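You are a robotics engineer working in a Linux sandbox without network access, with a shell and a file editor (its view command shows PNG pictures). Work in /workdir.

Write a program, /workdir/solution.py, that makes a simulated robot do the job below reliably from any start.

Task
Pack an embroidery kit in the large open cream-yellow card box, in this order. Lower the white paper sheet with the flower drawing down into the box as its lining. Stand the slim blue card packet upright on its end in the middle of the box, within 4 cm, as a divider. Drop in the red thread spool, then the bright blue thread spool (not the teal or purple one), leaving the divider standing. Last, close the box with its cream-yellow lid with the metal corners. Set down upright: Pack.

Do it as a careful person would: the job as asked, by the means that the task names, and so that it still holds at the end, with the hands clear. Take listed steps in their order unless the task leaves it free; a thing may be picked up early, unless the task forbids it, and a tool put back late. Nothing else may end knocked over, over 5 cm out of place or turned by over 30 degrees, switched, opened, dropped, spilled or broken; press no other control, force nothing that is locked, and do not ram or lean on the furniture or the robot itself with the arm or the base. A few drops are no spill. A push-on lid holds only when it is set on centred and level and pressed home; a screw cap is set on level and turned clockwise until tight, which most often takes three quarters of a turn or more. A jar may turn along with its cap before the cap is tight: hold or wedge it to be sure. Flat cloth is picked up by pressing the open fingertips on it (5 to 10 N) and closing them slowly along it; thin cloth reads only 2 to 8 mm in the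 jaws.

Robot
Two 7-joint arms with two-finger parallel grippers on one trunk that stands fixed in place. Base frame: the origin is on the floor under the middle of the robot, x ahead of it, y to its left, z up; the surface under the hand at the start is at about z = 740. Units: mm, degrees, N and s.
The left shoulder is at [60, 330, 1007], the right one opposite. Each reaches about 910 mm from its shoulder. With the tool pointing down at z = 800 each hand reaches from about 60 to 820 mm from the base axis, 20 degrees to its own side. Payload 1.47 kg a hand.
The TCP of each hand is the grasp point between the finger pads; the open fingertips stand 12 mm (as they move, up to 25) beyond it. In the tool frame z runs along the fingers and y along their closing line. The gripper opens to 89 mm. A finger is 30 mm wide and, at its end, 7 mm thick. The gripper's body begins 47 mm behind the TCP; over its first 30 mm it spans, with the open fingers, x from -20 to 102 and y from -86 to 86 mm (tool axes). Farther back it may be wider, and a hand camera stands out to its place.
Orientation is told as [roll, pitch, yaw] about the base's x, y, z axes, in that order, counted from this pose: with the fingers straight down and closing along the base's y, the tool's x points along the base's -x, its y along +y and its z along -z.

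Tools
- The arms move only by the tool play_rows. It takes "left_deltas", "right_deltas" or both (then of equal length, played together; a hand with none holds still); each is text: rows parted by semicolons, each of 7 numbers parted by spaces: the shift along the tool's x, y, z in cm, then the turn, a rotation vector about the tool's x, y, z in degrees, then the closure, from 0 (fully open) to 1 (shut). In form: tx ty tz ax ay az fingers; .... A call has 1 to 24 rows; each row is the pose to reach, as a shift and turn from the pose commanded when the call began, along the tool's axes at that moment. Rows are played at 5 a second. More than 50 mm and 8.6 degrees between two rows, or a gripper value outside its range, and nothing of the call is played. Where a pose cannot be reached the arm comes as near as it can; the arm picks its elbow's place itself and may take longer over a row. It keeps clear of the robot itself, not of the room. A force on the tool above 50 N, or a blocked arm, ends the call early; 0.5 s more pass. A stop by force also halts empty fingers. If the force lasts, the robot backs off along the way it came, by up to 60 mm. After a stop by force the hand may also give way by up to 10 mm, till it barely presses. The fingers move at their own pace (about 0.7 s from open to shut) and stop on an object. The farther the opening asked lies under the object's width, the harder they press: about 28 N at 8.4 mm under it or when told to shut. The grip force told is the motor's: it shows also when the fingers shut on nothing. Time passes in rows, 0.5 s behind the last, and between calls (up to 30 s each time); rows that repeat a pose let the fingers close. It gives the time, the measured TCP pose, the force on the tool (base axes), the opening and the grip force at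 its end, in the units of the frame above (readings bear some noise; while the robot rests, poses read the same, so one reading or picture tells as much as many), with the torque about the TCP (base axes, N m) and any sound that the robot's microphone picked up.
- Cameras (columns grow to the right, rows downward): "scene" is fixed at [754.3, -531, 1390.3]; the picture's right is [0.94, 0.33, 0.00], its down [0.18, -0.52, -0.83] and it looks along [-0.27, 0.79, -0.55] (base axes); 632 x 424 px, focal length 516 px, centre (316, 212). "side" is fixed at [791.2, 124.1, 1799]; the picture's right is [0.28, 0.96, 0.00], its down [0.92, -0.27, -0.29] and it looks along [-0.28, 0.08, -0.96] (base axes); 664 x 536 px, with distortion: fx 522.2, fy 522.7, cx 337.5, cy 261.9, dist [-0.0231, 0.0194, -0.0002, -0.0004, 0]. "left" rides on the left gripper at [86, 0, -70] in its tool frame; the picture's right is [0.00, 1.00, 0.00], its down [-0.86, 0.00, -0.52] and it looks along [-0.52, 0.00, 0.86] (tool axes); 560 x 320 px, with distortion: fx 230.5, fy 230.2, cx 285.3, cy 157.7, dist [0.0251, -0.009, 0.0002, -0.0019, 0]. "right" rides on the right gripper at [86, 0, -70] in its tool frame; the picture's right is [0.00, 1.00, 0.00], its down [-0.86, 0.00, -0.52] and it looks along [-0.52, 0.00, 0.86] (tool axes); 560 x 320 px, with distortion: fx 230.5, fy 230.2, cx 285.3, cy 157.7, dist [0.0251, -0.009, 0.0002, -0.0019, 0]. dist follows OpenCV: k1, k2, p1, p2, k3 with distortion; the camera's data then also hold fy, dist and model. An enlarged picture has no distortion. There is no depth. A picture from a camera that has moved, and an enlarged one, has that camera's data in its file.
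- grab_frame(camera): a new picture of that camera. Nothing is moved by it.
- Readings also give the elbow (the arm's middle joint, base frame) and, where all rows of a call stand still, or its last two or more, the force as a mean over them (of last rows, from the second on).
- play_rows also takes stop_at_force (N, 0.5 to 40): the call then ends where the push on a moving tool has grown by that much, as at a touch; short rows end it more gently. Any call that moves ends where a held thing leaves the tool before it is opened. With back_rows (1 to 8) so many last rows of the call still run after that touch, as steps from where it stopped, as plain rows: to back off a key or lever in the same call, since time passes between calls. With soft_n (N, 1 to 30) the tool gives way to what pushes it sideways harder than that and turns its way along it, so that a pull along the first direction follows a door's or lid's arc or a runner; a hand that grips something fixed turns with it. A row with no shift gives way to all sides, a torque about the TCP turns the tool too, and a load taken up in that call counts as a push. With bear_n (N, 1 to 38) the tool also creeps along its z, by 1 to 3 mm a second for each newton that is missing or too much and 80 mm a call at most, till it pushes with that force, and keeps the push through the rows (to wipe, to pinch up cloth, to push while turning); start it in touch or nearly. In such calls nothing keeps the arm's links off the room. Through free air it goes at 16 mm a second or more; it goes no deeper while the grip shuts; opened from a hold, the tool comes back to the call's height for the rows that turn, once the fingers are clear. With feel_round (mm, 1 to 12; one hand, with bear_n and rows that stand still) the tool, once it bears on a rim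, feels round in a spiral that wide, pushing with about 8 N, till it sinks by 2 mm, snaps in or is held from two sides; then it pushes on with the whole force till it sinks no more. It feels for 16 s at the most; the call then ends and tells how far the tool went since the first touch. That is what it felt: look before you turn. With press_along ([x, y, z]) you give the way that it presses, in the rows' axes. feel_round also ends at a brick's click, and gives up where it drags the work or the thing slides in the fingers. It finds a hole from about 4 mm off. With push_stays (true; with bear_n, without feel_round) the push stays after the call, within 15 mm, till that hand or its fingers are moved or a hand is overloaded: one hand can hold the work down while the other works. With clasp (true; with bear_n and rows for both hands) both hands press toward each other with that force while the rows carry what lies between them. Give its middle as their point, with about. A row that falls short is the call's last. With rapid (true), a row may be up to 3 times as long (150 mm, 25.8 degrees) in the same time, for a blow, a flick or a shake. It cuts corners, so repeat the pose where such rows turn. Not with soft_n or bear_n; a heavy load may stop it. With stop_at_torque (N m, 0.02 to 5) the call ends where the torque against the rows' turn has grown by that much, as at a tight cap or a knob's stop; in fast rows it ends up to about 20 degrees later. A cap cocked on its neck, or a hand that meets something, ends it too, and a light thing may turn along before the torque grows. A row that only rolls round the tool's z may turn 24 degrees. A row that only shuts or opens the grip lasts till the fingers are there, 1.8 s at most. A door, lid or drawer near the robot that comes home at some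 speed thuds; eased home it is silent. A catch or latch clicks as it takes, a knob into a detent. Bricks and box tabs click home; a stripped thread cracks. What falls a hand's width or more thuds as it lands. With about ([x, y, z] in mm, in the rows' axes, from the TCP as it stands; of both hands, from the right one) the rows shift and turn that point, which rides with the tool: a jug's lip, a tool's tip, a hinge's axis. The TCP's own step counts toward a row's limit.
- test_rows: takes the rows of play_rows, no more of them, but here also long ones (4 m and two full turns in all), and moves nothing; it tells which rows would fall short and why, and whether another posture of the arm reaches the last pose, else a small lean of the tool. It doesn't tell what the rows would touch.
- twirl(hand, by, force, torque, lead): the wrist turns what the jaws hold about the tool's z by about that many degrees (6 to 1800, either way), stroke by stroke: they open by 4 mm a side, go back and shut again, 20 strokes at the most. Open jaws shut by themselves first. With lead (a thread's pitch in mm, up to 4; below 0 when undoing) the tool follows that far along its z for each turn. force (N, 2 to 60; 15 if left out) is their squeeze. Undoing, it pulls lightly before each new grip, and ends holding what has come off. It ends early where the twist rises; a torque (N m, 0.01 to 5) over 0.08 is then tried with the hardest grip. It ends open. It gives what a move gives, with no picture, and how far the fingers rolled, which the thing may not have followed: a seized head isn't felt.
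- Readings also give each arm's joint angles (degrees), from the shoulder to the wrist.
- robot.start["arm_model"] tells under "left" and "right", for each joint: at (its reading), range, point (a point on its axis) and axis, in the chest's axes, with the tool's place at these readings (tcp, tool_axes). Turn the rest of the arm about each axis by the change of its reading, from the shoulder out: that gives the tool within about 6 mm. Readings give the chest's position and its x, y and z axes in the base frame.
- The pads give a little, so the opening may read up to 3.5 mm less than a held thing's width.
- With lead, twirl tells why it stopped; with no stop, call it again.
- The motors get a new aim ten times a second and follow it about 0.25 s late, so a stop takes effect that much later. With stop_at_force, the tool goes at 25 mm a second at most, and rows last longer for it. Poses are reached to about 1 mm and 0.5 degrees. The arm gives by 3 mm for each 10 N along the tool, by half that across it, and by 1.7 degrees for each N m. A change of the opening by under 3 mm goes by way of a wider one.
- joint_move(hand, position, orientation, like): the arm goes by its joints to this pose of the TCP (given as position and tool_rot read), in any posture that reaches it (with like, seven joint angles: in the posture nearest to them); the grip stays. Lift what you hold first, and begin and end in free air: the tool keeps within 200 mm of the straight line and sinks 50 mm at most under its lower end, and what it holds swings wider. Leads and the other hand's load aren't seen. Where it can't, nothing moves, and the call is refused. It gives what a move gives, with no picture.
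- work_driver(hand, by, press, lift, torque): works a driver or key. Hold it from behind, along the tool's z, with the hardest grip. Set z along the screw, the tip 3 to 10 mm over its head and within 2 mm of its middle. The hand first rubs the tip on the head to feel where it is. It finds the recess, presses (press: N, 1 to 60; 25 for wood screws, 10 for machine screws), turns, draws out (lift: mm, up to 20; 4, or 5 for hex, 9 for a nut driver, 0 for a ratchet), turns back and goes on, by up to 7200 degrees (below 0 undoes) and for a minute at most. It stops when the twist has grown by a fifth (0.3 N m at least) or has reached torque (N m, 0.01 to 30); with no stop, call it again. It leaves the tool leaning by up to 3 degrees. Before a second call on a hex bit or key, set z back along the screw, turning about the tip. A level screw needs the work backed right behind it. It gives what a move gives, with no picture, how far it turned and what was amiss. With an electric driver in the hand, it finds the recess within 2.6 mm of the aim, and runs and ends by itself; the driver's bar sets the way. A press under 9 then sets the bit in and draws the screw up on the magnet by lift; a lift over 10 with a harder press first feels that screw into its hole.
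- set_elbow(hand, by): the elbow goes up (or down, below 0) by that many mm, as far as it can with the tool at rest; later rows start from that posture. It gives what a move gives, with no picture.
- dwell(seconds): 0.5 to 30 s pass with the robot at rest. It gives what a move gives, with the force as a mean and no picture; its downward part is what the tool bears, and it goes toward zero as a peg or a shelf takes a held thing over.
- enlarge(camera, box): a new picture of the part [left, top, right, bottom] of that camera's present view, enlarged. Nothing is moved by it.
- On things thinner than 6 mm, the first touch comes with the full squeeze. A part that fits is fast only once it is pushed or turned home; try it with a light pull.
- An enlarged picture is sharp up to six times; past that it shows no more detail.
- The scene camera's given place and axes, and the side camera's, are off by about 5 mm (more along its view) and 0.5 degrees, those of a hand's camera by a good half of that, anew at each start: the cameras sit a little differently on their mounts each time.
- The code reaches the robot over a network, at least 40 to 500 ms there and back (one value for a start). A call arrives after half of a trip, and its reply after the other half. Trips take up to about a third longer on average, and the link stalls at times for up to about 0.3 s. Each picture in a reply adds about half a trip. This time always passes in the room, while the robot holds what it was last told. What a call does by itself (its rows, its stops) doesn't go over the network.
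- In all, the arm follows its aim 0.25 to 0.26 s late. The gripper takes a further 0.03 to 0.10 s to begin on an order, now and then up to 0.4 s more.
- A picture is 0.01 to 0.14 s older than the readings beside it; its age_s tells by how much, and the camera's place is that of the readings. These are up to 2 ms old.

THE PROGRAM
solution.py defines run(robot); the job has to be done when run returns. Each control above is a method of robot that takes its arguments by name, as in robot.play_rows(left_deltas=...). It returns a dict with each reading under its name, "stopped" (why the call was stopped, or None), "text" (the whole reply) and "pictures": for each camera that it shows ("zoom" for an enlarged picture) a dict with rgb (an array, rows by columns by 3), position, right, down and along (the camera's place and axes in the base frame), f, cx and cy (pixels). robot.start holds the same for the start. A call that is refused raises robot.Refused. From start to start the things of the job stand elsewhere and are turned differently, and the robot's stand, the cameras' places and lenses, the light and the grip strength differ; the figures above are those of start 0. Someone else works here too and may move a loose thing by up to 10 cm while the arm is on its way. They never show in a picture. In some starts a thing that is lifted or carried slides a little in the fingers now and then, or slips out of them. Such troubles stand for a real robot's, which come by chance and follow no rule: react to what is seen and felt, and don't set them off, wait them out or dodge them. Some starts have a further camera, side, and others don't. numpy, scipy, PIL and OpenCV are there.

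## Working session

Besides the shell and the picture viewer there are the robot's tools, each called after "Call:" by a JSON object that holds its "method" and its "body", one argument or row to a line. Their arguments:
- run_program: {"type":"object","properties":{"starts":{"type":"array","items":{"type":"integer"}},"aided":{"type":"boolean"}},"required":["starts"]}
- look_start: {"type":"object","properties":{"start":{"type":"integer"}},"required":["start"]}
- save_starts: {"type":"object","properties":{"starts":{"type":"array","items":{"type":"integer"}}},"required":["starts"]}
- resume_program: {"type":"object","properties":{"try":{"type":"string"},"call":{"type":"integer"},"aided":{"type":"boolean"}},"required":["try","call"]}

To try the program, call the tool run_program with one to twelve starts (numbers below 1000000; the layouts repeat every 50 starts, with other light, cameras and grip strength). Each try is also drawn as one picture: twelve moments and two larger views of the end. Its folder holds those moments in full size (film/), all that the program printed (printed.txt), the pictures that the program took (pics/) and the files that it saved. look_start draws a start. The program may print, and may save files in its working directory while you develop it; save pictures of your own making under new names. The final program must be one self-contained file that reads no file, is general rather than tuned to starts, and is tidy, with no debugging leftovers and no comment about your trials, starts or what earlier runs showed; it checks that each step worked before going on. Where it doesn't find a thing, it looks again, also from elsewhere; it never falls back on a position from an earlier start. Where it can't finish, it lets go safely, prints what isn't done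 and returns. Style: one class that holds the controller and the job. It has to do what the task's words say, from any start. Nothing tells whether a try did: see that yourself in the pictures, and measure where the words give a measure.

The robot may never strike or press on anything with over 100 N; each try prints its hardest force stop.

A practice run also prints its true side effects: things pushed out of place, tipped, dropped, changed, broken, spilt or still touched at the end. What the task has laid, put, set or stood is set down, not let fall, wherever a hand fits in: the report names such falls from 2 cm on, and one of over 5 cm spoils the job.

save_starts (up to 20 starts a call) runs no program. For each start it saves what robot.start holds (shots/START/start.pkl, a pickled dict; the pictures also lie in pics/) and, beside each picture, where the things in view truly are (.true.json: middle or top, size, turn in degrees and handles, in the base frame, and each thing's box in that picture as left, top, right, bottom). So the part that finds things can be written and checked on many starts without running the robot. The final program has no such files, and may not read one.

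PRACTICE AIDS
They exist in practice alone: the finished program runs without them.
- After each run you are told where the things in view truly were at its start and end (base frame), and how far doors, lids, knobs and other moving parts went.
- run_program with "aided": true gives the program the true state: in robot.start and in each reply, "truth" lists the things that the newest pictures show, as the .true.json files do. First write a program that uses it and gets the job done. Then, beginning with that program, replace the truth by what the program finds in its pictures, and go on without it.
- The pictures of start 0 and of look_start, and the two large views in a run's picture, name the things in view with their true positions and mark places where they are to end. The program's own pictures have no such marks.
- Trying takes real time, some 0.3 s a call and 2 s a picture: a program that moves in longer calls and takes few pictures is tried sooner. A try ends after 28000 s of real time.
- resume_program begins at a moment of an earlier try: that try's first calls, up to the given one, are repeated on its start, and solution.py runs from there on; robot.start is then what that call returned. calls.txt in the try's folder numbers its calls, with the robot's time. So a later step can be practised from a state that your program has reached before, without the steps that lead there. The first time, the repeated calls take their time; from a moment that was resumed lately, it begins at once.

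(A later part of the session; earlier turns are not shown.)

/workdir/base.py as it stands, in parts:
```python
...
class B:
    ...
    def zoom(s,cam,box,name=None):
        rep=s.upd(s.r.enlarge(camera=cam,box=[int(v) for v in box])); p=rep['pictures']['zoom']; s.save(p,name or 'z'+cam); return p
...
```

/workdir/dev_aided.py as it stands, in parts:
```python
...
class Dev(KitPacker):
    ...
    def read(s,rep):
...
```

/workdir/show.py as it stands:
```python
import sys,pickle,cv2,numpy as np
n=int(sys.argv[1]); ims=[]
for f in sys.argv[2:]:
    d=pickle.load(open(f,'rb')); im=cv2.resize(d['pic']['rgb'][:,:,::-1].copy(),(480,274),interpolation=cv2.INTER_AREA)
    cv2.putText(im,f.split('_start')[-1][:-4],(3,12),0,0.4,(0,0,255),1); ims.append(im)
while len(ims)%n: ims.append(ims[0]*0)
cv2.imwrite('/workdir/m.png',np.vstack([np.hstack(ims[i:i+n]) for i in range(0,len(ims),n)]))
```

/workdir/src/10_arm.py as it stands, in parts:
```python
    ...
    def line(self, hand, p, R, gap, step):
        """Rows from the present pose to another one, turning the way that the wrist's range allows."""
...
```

View /workdir/m.png

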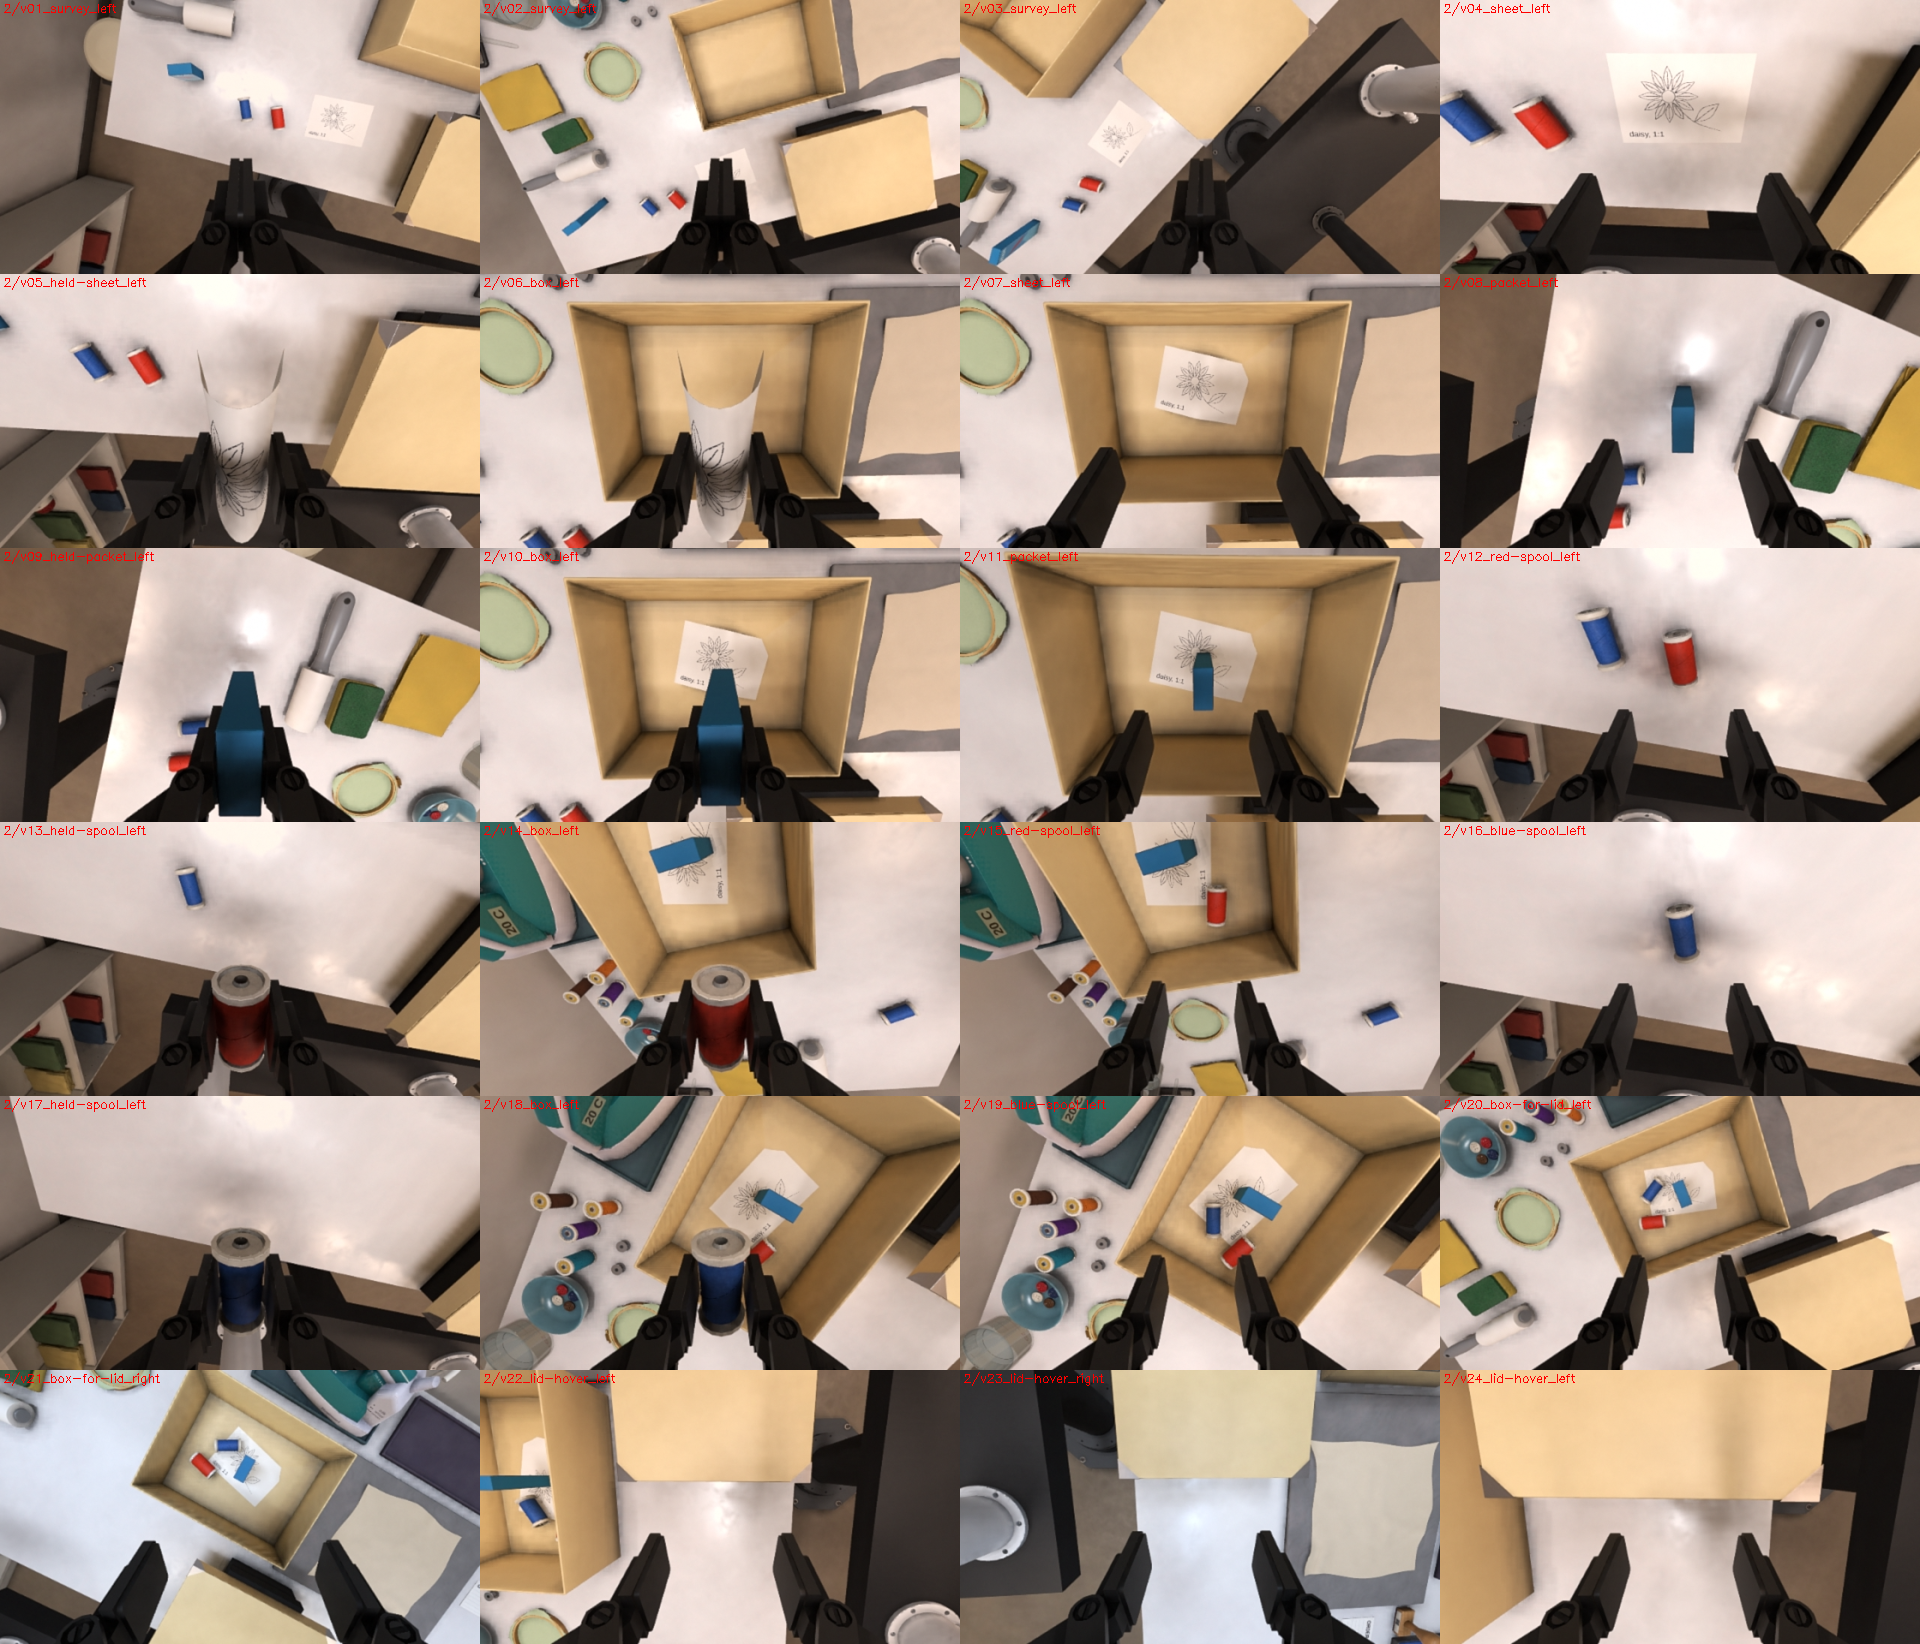

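```bash
cd /workdir && cat > pl.py <<'E'
import pickle,glob,numpy as np,cv2
def load(f): return pickle.load(open(f,'rb'))
def proj(pic,P):
    d=np.asarray(P,float)-pic['position']; x=d@pic['right']; y=d@pic['down']; z=d@pic['along']
    x=x/z;y=y/z; k=pic.get('dist') or [0]*5; r=x*x+y*y; g=1+k[0]*r+k[1]*r*r+k[4]*r**3
    return np.stack([pic['cx']+pic['f']*(x*g+2*k[2]*x*y+k[3]*(r+2*x*x)),pic['cy']+pic.get('fy',pic['f'])*(y*g+k[2]*(r+2*y*y)+2*k[3]*x*y)],-1)
RUNS=sorted(glob.glob('runs/01[12]_*'))
E
python3 - <<'E'
from pl import *
d=load('runs/012_start2/v02_survey_left.pkl'); print({k:(v if k!='rgb' else v.shape) for k,v in d['pic'].items()})
np.set_printoptions(precision=2,suppress=True,linewidth=200)
def col(d,P):
    u=np.round(proj(d['pic'],P)).astype(int); im=d['pic']['rgb']
    if not(2<u[0]<557 and 2<u[1]<317): return np.full(3,np.nan)
    return np.median(im[u[1]-1:u[1]+2,u[0]-1:u[0]+2].reshape(-1,3),0)
def white(im):
    p=im.reshape(-1,3).astype(float); m=(p.min(1)>0.72*p.max(1))&(p.max(1)<252)&(p.min(1)>100)
    q=p[m]; w=np.median(q/q.mean(1,keepdims=True),0); return w,np.median(q.mean(1)),m.mean()
for r in RUNS:
    a=load(r+'/v01_survey_left.pkl'); b=load(r+'/v02_survey_left.pkl'); T=a['truth']
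    w,l,m=white(a['pic']['rgb']); w2,l2,_=white(b['pic']['rgb'])
    print(r[5:].ljust(12),w,int(l),w2,int(l2),'red',col(a,T['red spool']['p'])/w//1,'blue',col(a,T['blue spool']['p'])/w//1,'pack',col(a,T['packet']['p']+[0,0,54])/w//1,col(a,T['packet']['p'])/w//1,'sheet',col(a,T['sheet']['p']+[40,-55,0])/w//1,'tab',col(a,T['sheet']['p']+[40,90,0])/w//1,'box',col(b,T['box']['p']-[0,0,58])/w//1,'lid',col(b,T['lid']['p']+[50,0,16])/w//1)
E
python3 show.py 4 $(for r in runs/01[12]_*; do echo $r/v02*.pkl; done)
```

```text
{'position': array([ 681.2,  151.6, 1271.3]), 'right': array([-0.2732, -0.962 ,  0.0036]), 'down': array([-0.9465,  0.2694,  0.1775]), 'along': array([-0.1717,  0.045 , -0.9842]), 'f': 230.5, 'cx': 285.3, 'cy': 157.7, 'fy': 230.2, 'dist': array([ 0.0251, -0.009 ,  0.0002, -0.0019,  0.    ]), 'model': 'radial', 'age_s': 0.112, 'rgb': (320, 560, 3)}Traceback (most recent call last):
  File "<stdin>", line 14, in <module>
  File "<stdin>", line 5, in col
  File "/workdir/pl.py", line 5, in proj
    x=x/z;y=y/z; k=pic.get('dist') or [0]*5; r=x*x+y*y; g=1+k[0]*r+k[1]*r*r+k[4]*r**3
                   ^^^^^^^^^^^^^^^^^^^^^^^^
ValueError: The truth value of an array with more than one element is ambiguous. Use a.any() or a.all()
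```

View /workdir/m.png

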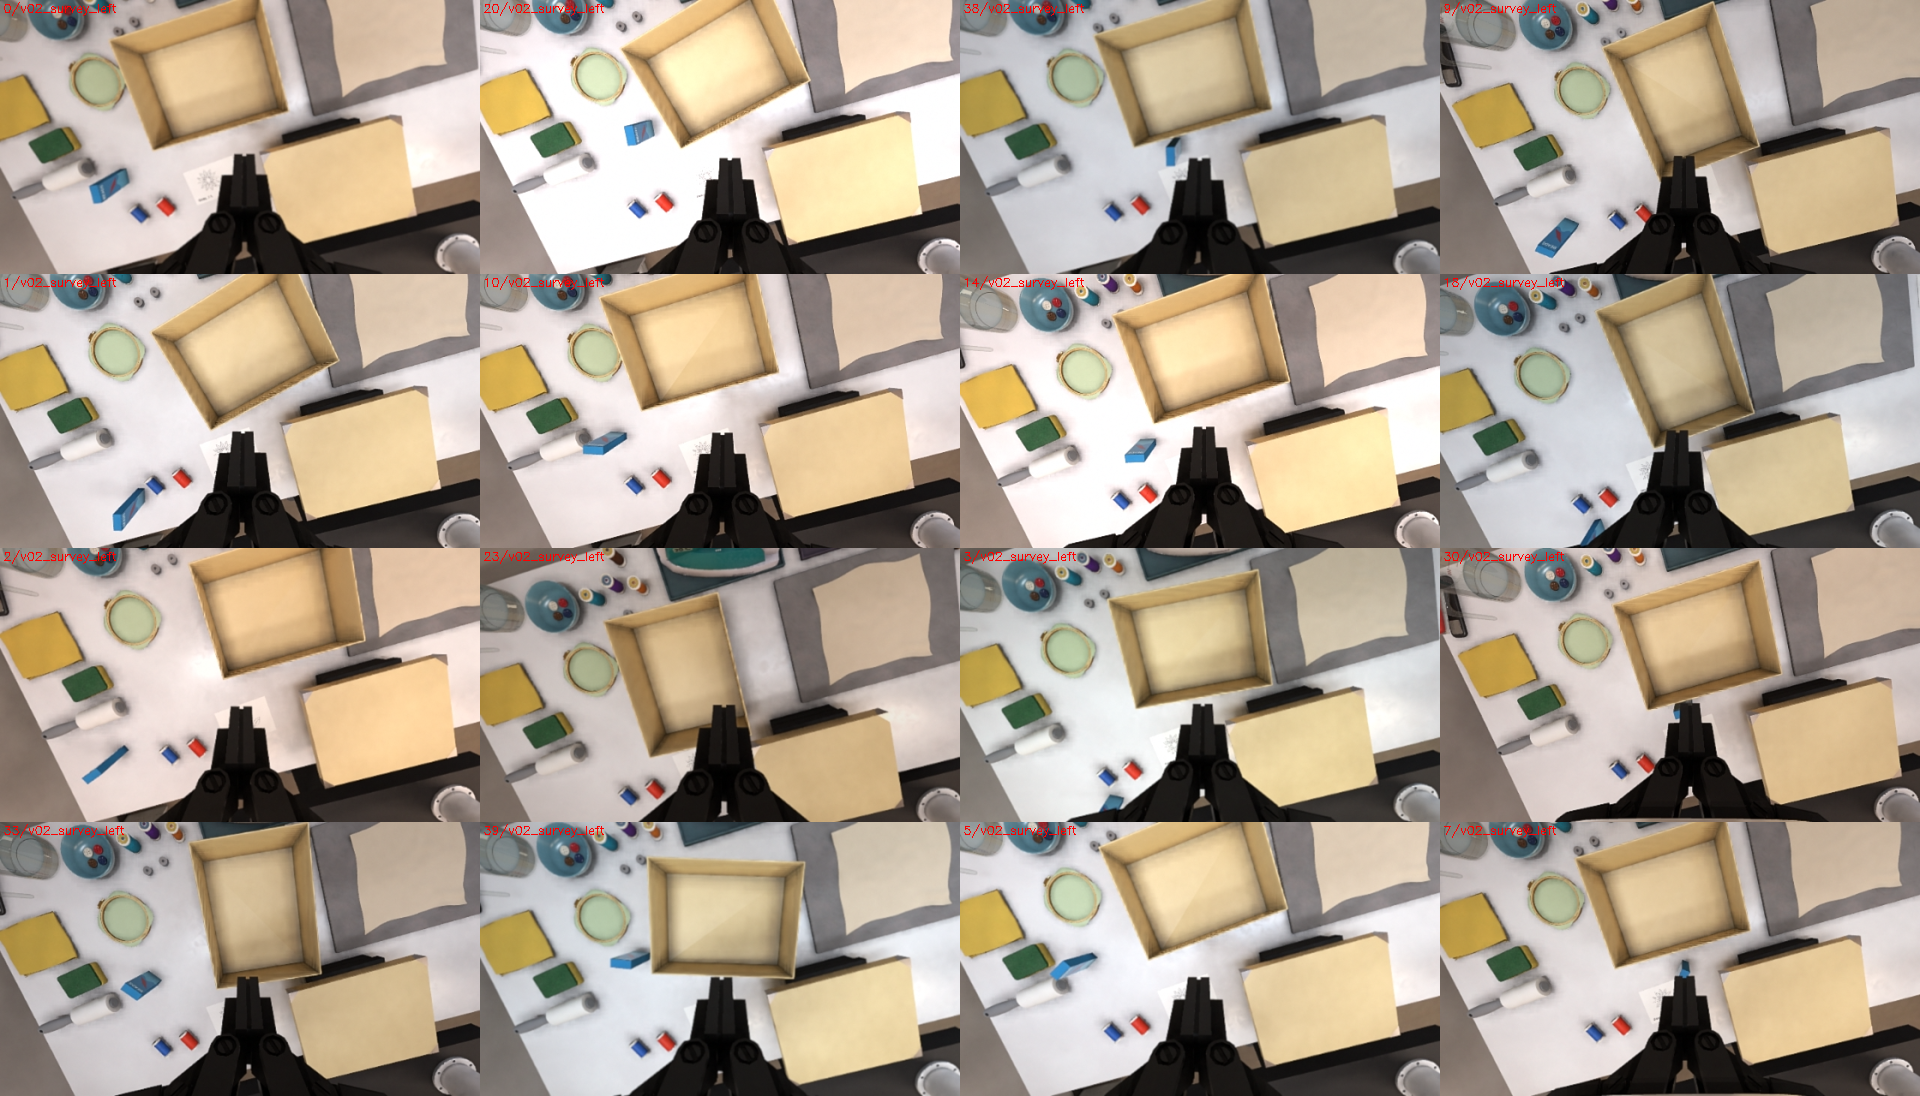

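```bash
cd /workdir && sed -i "s/k=pic.get('dist') or \[0\]\*5/k=pic.get('dist',[0]*5)/" pl.py
python3 - <<'E'
from pl import *
np.set_printoptions(precision=2,suppress=True,linewidth=200)
def col(d,P):
    u=np.round(proj(d['pic'],P)).astype(int); im=d['pic']['rgb']
    if not(2<u[0]<557 and 2<u[1]<317): return np.zeros(3)
    return np.median(im[u[1]-1:u[1]+2,u[0]-1:u[0]+2].reshape(-1,3),0)
def white(im):
    p=im.reshape(-1,3).astype(float); m=(p.min(1)>0.72*p.max(1))&(p.max(1)<252)&(p.min(1)>100)
    q=p[m]; w=np.median(q/q.mean(1,keepdims=True),0); return w,np.median(q.mean(1)),m.mean()
for r in RUNS:
    a=load(r+'/v01_survey_left.pkl'); b=load(r+'/v02_survey_left.pkl'); T=a['truth']
    w,l,m=white(a['pic']['rgb']); w2,l2,_=white(b['pic']['rgb'])
    c=lambda d,P: ','.join('%d'%v for v in col(d,P)/w)
    print(r[14:].ljust(2),w,int(l),w2,'R',c(a,T['red spool']['p']),'B',c(a,T['blue spool']['p']),'P',c(a,T['packet']['p']+[0,0,54]),c(a,T['packet']['p']),'S',c(a,T['sheet']['p']+[40,-55,0]),'T',c(a,T['sheet']['p']+[40,90,0]),'bx',c(b,T['box']['p']-[0,0,58]),'L',c(b,T['lid']['p']+[50,0,16]))
E
python3 show.py 4 $(for r in runs/01[12]_*; do echo $r/v04*.pkl; done)
```

```text
0  [1.05 0.99 0.97] 204 [1.05 0.99 0.97] R 212,69,56 B 57,96,171 P 49,127,180 126,148,170 S 239,242,238 T 237,243,248 bx 224,206,163 L 227,207,160
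20 [1.05 0.98 0.97] 185 [1.04 0.98 0.97] R 223,62,47 B 52,96,181 P 0,0,0 40,90,126 S 243,259,262 T 243,259,262 bx 243,252,204 L 242,236,185
38 [0.99 0.99 1.01] 195 [1.   0.99 1.01] R 194,63,52 B 46,82,154 P 47,123,177 86,109,131 S 225,226,222 T 218,221,223 bx 217,199,159 L 210,189,146
9  [1.02 0.99 0.99] 194 [1.02 0.99 0.99] R 186,60,48 B 51,85,153 P 49,124,176 105,125,147 S 218,217,212 T 214,218,221 bx 215,196,155 L 214,196,152
1  [1.04 0.99 0.98] 211 [1.02 0.99 0.99] R 233,78,65 B 67,111,198 P 56,141,203 79,137,189 S 245,258,260 T 245,258,260 bx 235,218,174 L 230,212,164
10 [1.04 0.99 0.98] 196 [1.04 0.99 0.97] R 199,63,50 B 51,87,158 P 49,122,175 122,150,168 S 221,223,219 T 219,224,227 bx 241,220,166 L 229,208,160
14 [1.12 0.98 0.9 ] 153 [1.06 0.98 0.95] R 228,86,74 B 69,122,233 P 68,175,266 171,210,250 S 227,259,283 T 228,259,283 bx 228,238,206 L 228,236,197
18 [0.99 1.   1.01] 203 [0.99 1.   1.01] R 198,58,44 B 40,78,153 P 49,117,170 130,148,168 S 238,239,235 T 246,251,248 bx 210,192,154 L 216,195,152
2  [1.06 0.98 0.95] 202 [1.06 0.98 0.95] R 209,69,56 B 50,89,165 P 48,125,178 77,119,162 S 239,239,234 T 226,230,232 bx 228,207,160 L 234,212,163
23 [1.05 0.99 0.96] 196 [1.05 0.99 0.96] R 167,51,40 B 45,78,147 P 16,15,13 29,29,31 S 227,227,223 T 218,221,224 bx 206,192,153 L 202,183,142
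3  [1.   1.   0.99] 206 [1.   1.   0.99] R 210,70,56 B 60,97,171 P 48,121,173 74,102,129 S 244,245,242 T 246,254,256 bx 232,214,168 L 233,212,164
30 [1.05 0.99 0.96] 184 [1.05 0.99 0.96] R 168,50,39 B 43,74,135 P 43,112,162 21,53,74 S 208,209,205 T 205,209,212 bx 216,200,158 L 213,196,153
33 [1.02 0.99 1.  ] 189 [1.02 0.99 0.99] R 186,57,46 B 49,81,149 P 48,119,169 58,116,152 S 219,218,214 T 214,217,220 bx 208,191,152 L 206,188,145
39 [0.99 1.   1.01] 210 [1.   1.   1.01] R 217,71,57 B 56,94,171 P 54,138,199 104,113,140 S 257,256,251 T 253,256,251 bx 222,202,158 L 236,215,167
5  [1.01 0.99 1.  ] 217 [1.01 0.99 1.  ] R 231,77,64 B 62,104,190 P 0,0,0 0,0,0 S 252,256,255 T 252,257,255 bx 239,219,170 L 235,214,167
7  [1.03 0.99 0.98] 199 [1.03 0.99 0.98] R 203,60,45 B 47,83,158 P 54,128,179 92,120,140 S 233,235,232 T 225,228,232 bx 220,204,163 L 222,202,154
```

View /workdir/m.png

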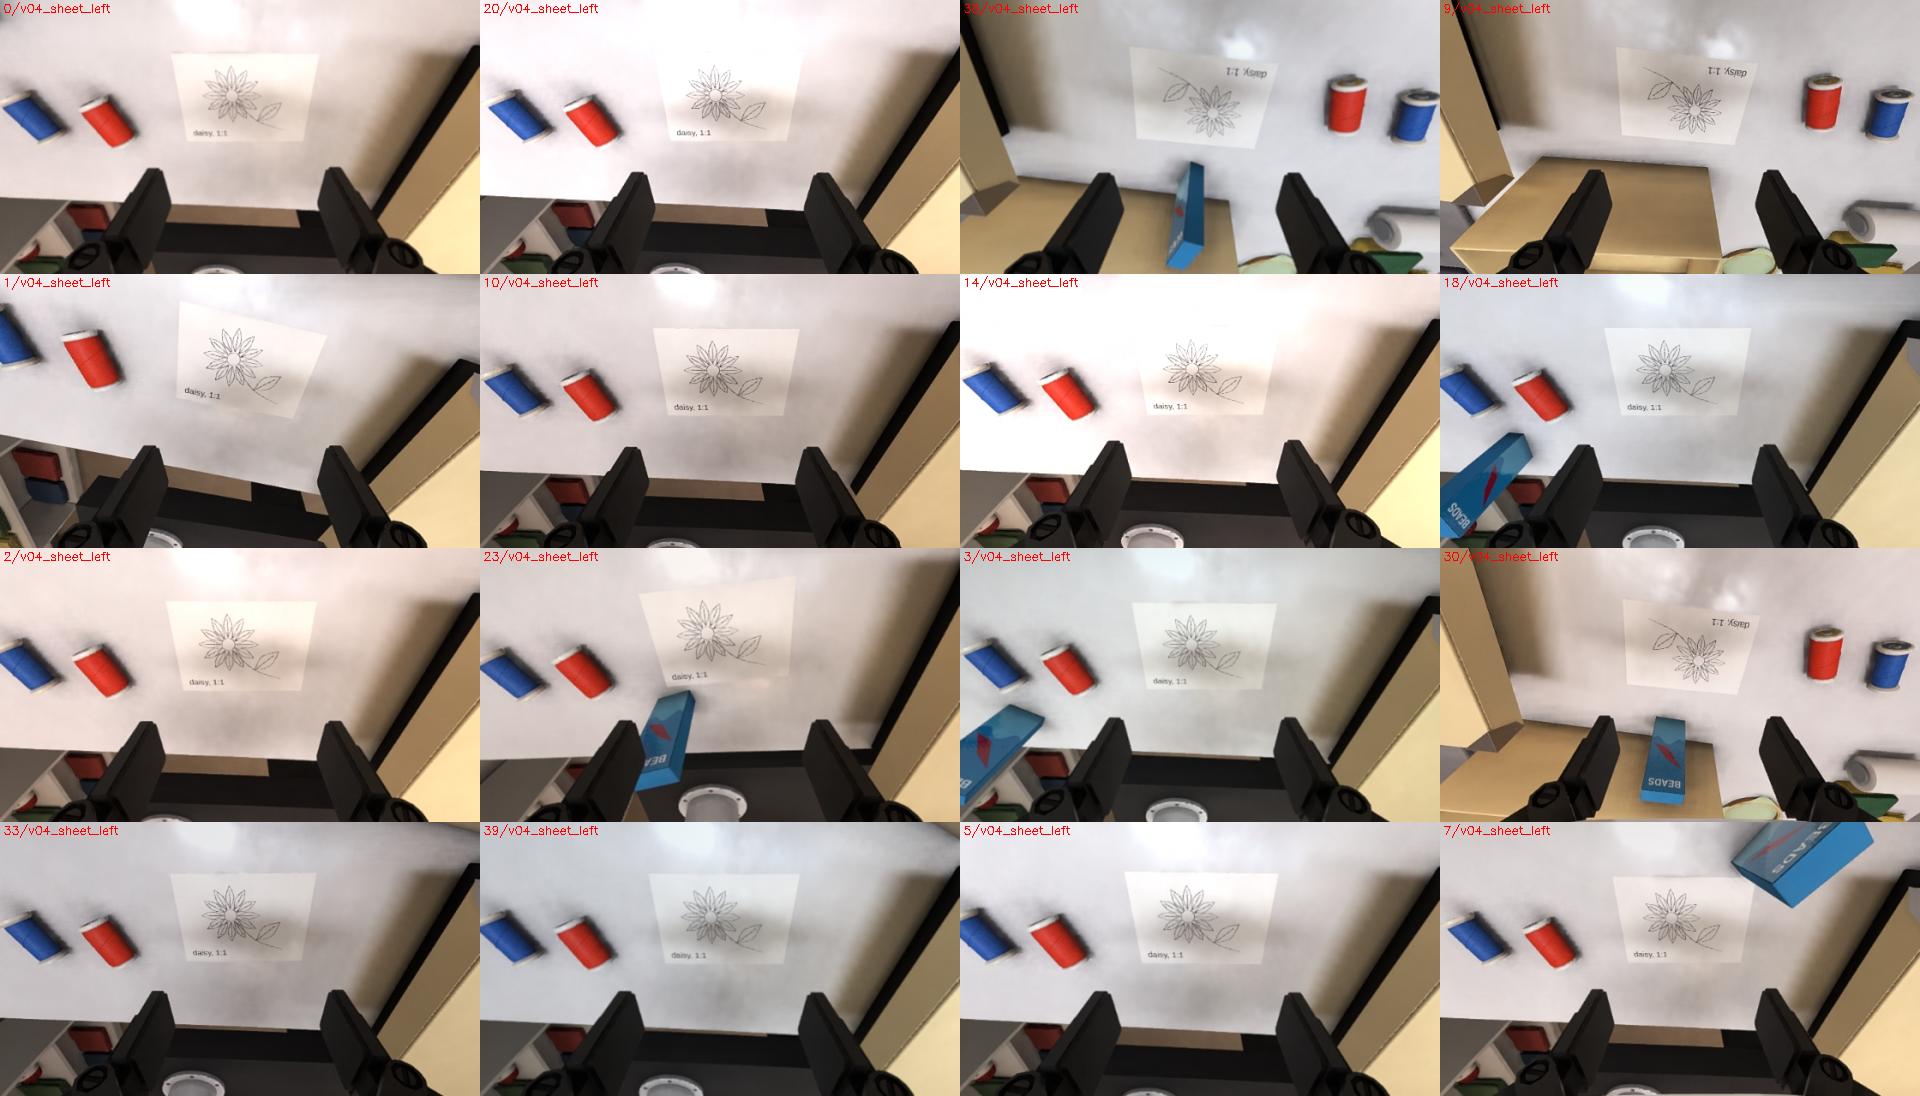

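```bash
cd /workdir && python3 - <<'E'
from pl import *
ims=[]
def rect(d,p,yaw,z,hx,hy,s):
    g=np.mgrid[hx:-hx:-1/s,hy:-hy:-1/s]; c,sn=np.cos(np.radians(yaw)),np.sin(np.radians(yaw))
    P=np.stack([p[0]+c*g[0]-sn*g[1],p[1]+sn*g[0]+c*g[1],0*g[0]+z],-1); u=proj(d['pic'],P).astype('f')
    return cv2.remap(d['pic']['rgb'],u[...,0],u[...,1],1)
for r in ['runs/012_start2','runs/012_start14','runs/011_start20']:
  row=[]
  for v in ['v04_sheet','v01_survey']:
    d=load(r+'/'+v+'_left.pkl'); T=d['truth']['sheet']; im=rect(d,T['p'],T['yaw'],740.5,70,90,2.5)[:,:,::-1].copy()
    for k in range(-80,81,20):
        cv2.line(im,(int((90-k)*2.5),0),(int((90-k)*2.5),8),(0,0,255),1); cv2.putText(im,str(k),(int((90-k)*2.5)-8,18),0,0.3,(0,0,255))
        cv2.line(im,(0,int((70-k)*2.5)),(8,int((70-k)*2.5)),(0,0,255),1); cv2.putText(im,str(k),(10,int((70-k)*2.5)+3),0,0.3,(0,0,255))
    row.append(im)
  ims.append(np.vstack(row))
cv2.imwrite('m.png',np.hstack(ims))
d=load('runs/012_start2/v04_sheet_left.pkl'); print(d['raw']['red spool'],d['raw']['box'],d['raw']['lid'],d['raw']['packet'])
E
```

```text
{'name': 'thread spool', 'centre': [450.0, 350.0, 755.0], 'size': [30.0, 30.0, 56.0], 'yaw': -105.0, 'tilt': 90, 'foot_top_z': [740.0, 770.0]} {'name': 'cream storage box', 'centre': [741.0, 58.0, 802.0], 'size': [230.0, 299.0, 124.0], 'yaw': -1.0, 'tilt': 0, 'foot_top_z': [740.0, 864.0]} {'name': 'cream storage box lid', 'centre': [430.0, -100.0, 835.0], 'size': [238.0, 307.0, 32.0], 'yaw': 0.0, 'tilt': 0, 'foot_top_z': [819.0, 851.0]} {'name': 'bead pack', 'centre': [493.0, 566.0, 795.0], 'size': [44.0, 20.0, 110.0], 'yaw': 110.0, 'tilt': 0, 'foot_top_z': [740.0, 850.0]}
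```

View /workdir/m.png

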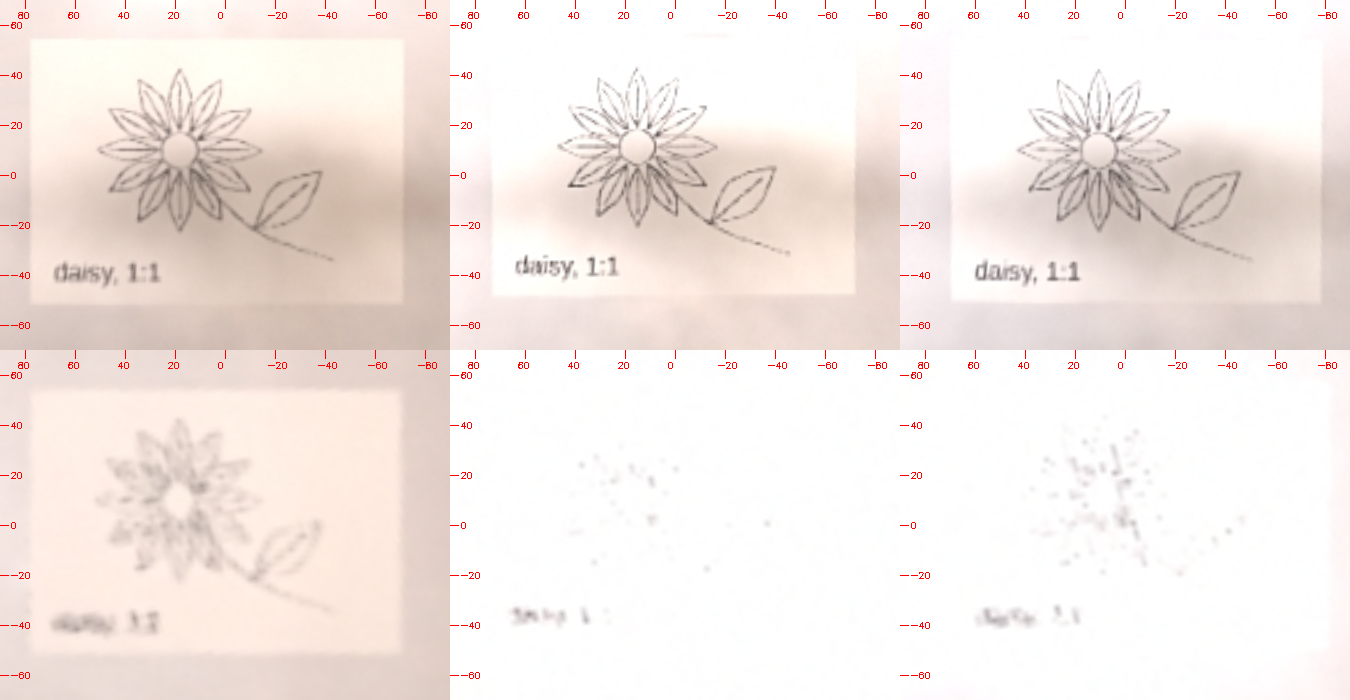

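```bash
cd /workdir && python3 - <<'E'
from pl import *
import collections
np.set_printoptions(precision=3,suppress=True,linewidth=200)
c=collections.Counter()
for s in range(40):
    d=load(f'shots/{s}/start.pkl')
    for k,p in d['pictures'].items():
        c[(k,p['rgb'].shape,p.get('model'),round(p['f']) if k in('left','right') else 0,tuple(p.get('dist',[])) if k in('left','right') else 0)]+=1
for k,v in c.items(): print(k,v)
from scipy.spatial.transform import Rotation as Ro
for s in range(0,40,4):
    d=load(f'shots/{s}/start.pkl'); p=d['pictures']['left']; R=Ro.from_euler('xyz',d['left_tool_rot'],degrees=True).as_matrix()@np.diag([-1,1,-1.])
    print((p['position']-d['left_position'])@R,p['along']@R,p['right']@R)
E
grep -l enlarge exp*.py runs/*/solution.py | head; ls runs/*/pics/*zoom*.png | head -3
```

```text
('scene', (424, 632, 3), None, 0, 0) 40
('right', (320, 560, 3), 'radial', 230, (np.float64(0.0251), np.float64(-0.009), np.float64(0.0002), np.float64(-0.0019), np.float64(0.0))) 40
('left', (320, 560, 3), 'radial', 230, (np.float64(0.0251), np.float64(-0.009), np.float64(0.0002), np.float64(-0.0019), np.float64(0.0))) 40
('side', (536, 664, 3), 'radial', 0, 0) 40
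[ 85.6  -0.5 -68.9] [-0.516 -0.001  0.856] [-0.001  1.     0.   ]
[ 87.1  -0.4 -69.4] [-0.516 -0.001  0.857] [-0.001  1.    -0.   ]
[ 87.3   0.  -69.4] [-0.517 -0.     0.856] [-0.  1.  0.]
[ 86.4  -0.6 -69.5] [-0.517  0.     0.856] [-0.001  1.    -0.001]
[ 88.1  -0.7 -68.5] [-0.517 -0.001  0.856] [-0.002  1.     0.   ]
[ 86.2  -0.8 -69.5] [-0.517 -0.     0.856] [-0.001  1.    -0.   ]
[ 85.6  -0.7 -68.9] [-0.517 -0.     0.856] [0.    1.    0.001]
[ 85.5   0.1 -69.2] [-0.518  0.     0.855] [ 0.  1. -0.]
[ 86.7  -0.5 -69.2] [-0.517 -0.001  0.856] [-0.001  1.     0.   ]
[ 86.7   0.3 -69.1] [-0.517 -0.001  0.856] [-0.     1.     0.001]
runs/003_start0/solution.py
runs/004_start0/solution.py
runs/005_start2/solution.py
runs/006_start2/solution.py
runs/007_start2/solution.py
runs/008_start0/solution.py
runs/008_start1/solution.py
runs/008_start2/solution.py
runs/008_start3/solution.py
runs/008_start4/solution.py
runs/003_start0/pics/002_zoom.png
runs/003_start0/pics/009_zoom.png
runs/003_start0/pics/013_zoom.png
```

```bash
cd /workdir && python3 - <<'E'
import glob,cv2,json
for f in sorted(glob.glob('runs/003_start0/pics/*zoom.png'))[:4]:
    print(f,cv2.imread(f).shape); 
    print(open(f[:-3]+'json').read().replace('\n','').replace('  ','')[:400])
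E
grep -n enlarge runs/003_start0/calls.txt | head -4 | cut -c1-200
```

```text
runs/003_start0/pics/002_zoom.png (424, 632, 3)
{"position": [754.3, -531.0, 1390.3], "right": [0.9448, 0.3277, 0.0], "down": [0.1811, -0.5219, -0.8336], "along": [-0.2732, 0.7875, -0.5524], "f": 1250.2, "cx": 301.5, "cy": 351.3, "age_s": 0.041}
runs/003_start0/pics/009_zoom.png (424, 632, 3)
{"position": [754.3, -531.0, 1390.3], "right": [0.9448, 0.3277, 0.0], "down": [0.1811, -0.5219, -0.8336], "along": [-0.2732, 0.7875, -0.5524], "f": 2327.6, "cx": 288.9, "cy": 139.8, "age_s": 0.042}
runs/003_start0/pics/013_zoom.png (424, 632, 3)
{"position": [754.3, -531.0, 1390.3], "right": [0.9448, 0.3277, 0.0], "down": [0.1811, -0.5219, -0.8336], "along": [-0.2732, 0.7875, -0.5524], "f": 2327.6, "cx": 288.9, "cy": 139.8, "age_s": 0.036}
runs/003_start0/pics/017_zoom.png (424, 632, 3)
{"position": [754.3, -531.0, 1390.3], "right": [0.9448, 0.3277, 0.0], "down": [0.1811, -0.5219, -0.8336], "along": [-0.2732, 0.7875, -0.5524], "f": 2327.6, "cx": 288.9, "cy": 139.8, "age_s": 0.03}
2:2 2.4 s enlarge
8:8 10.2 s enlarge
11:11 12.4 s enlarge
14:14 20.3 s enlarge
```

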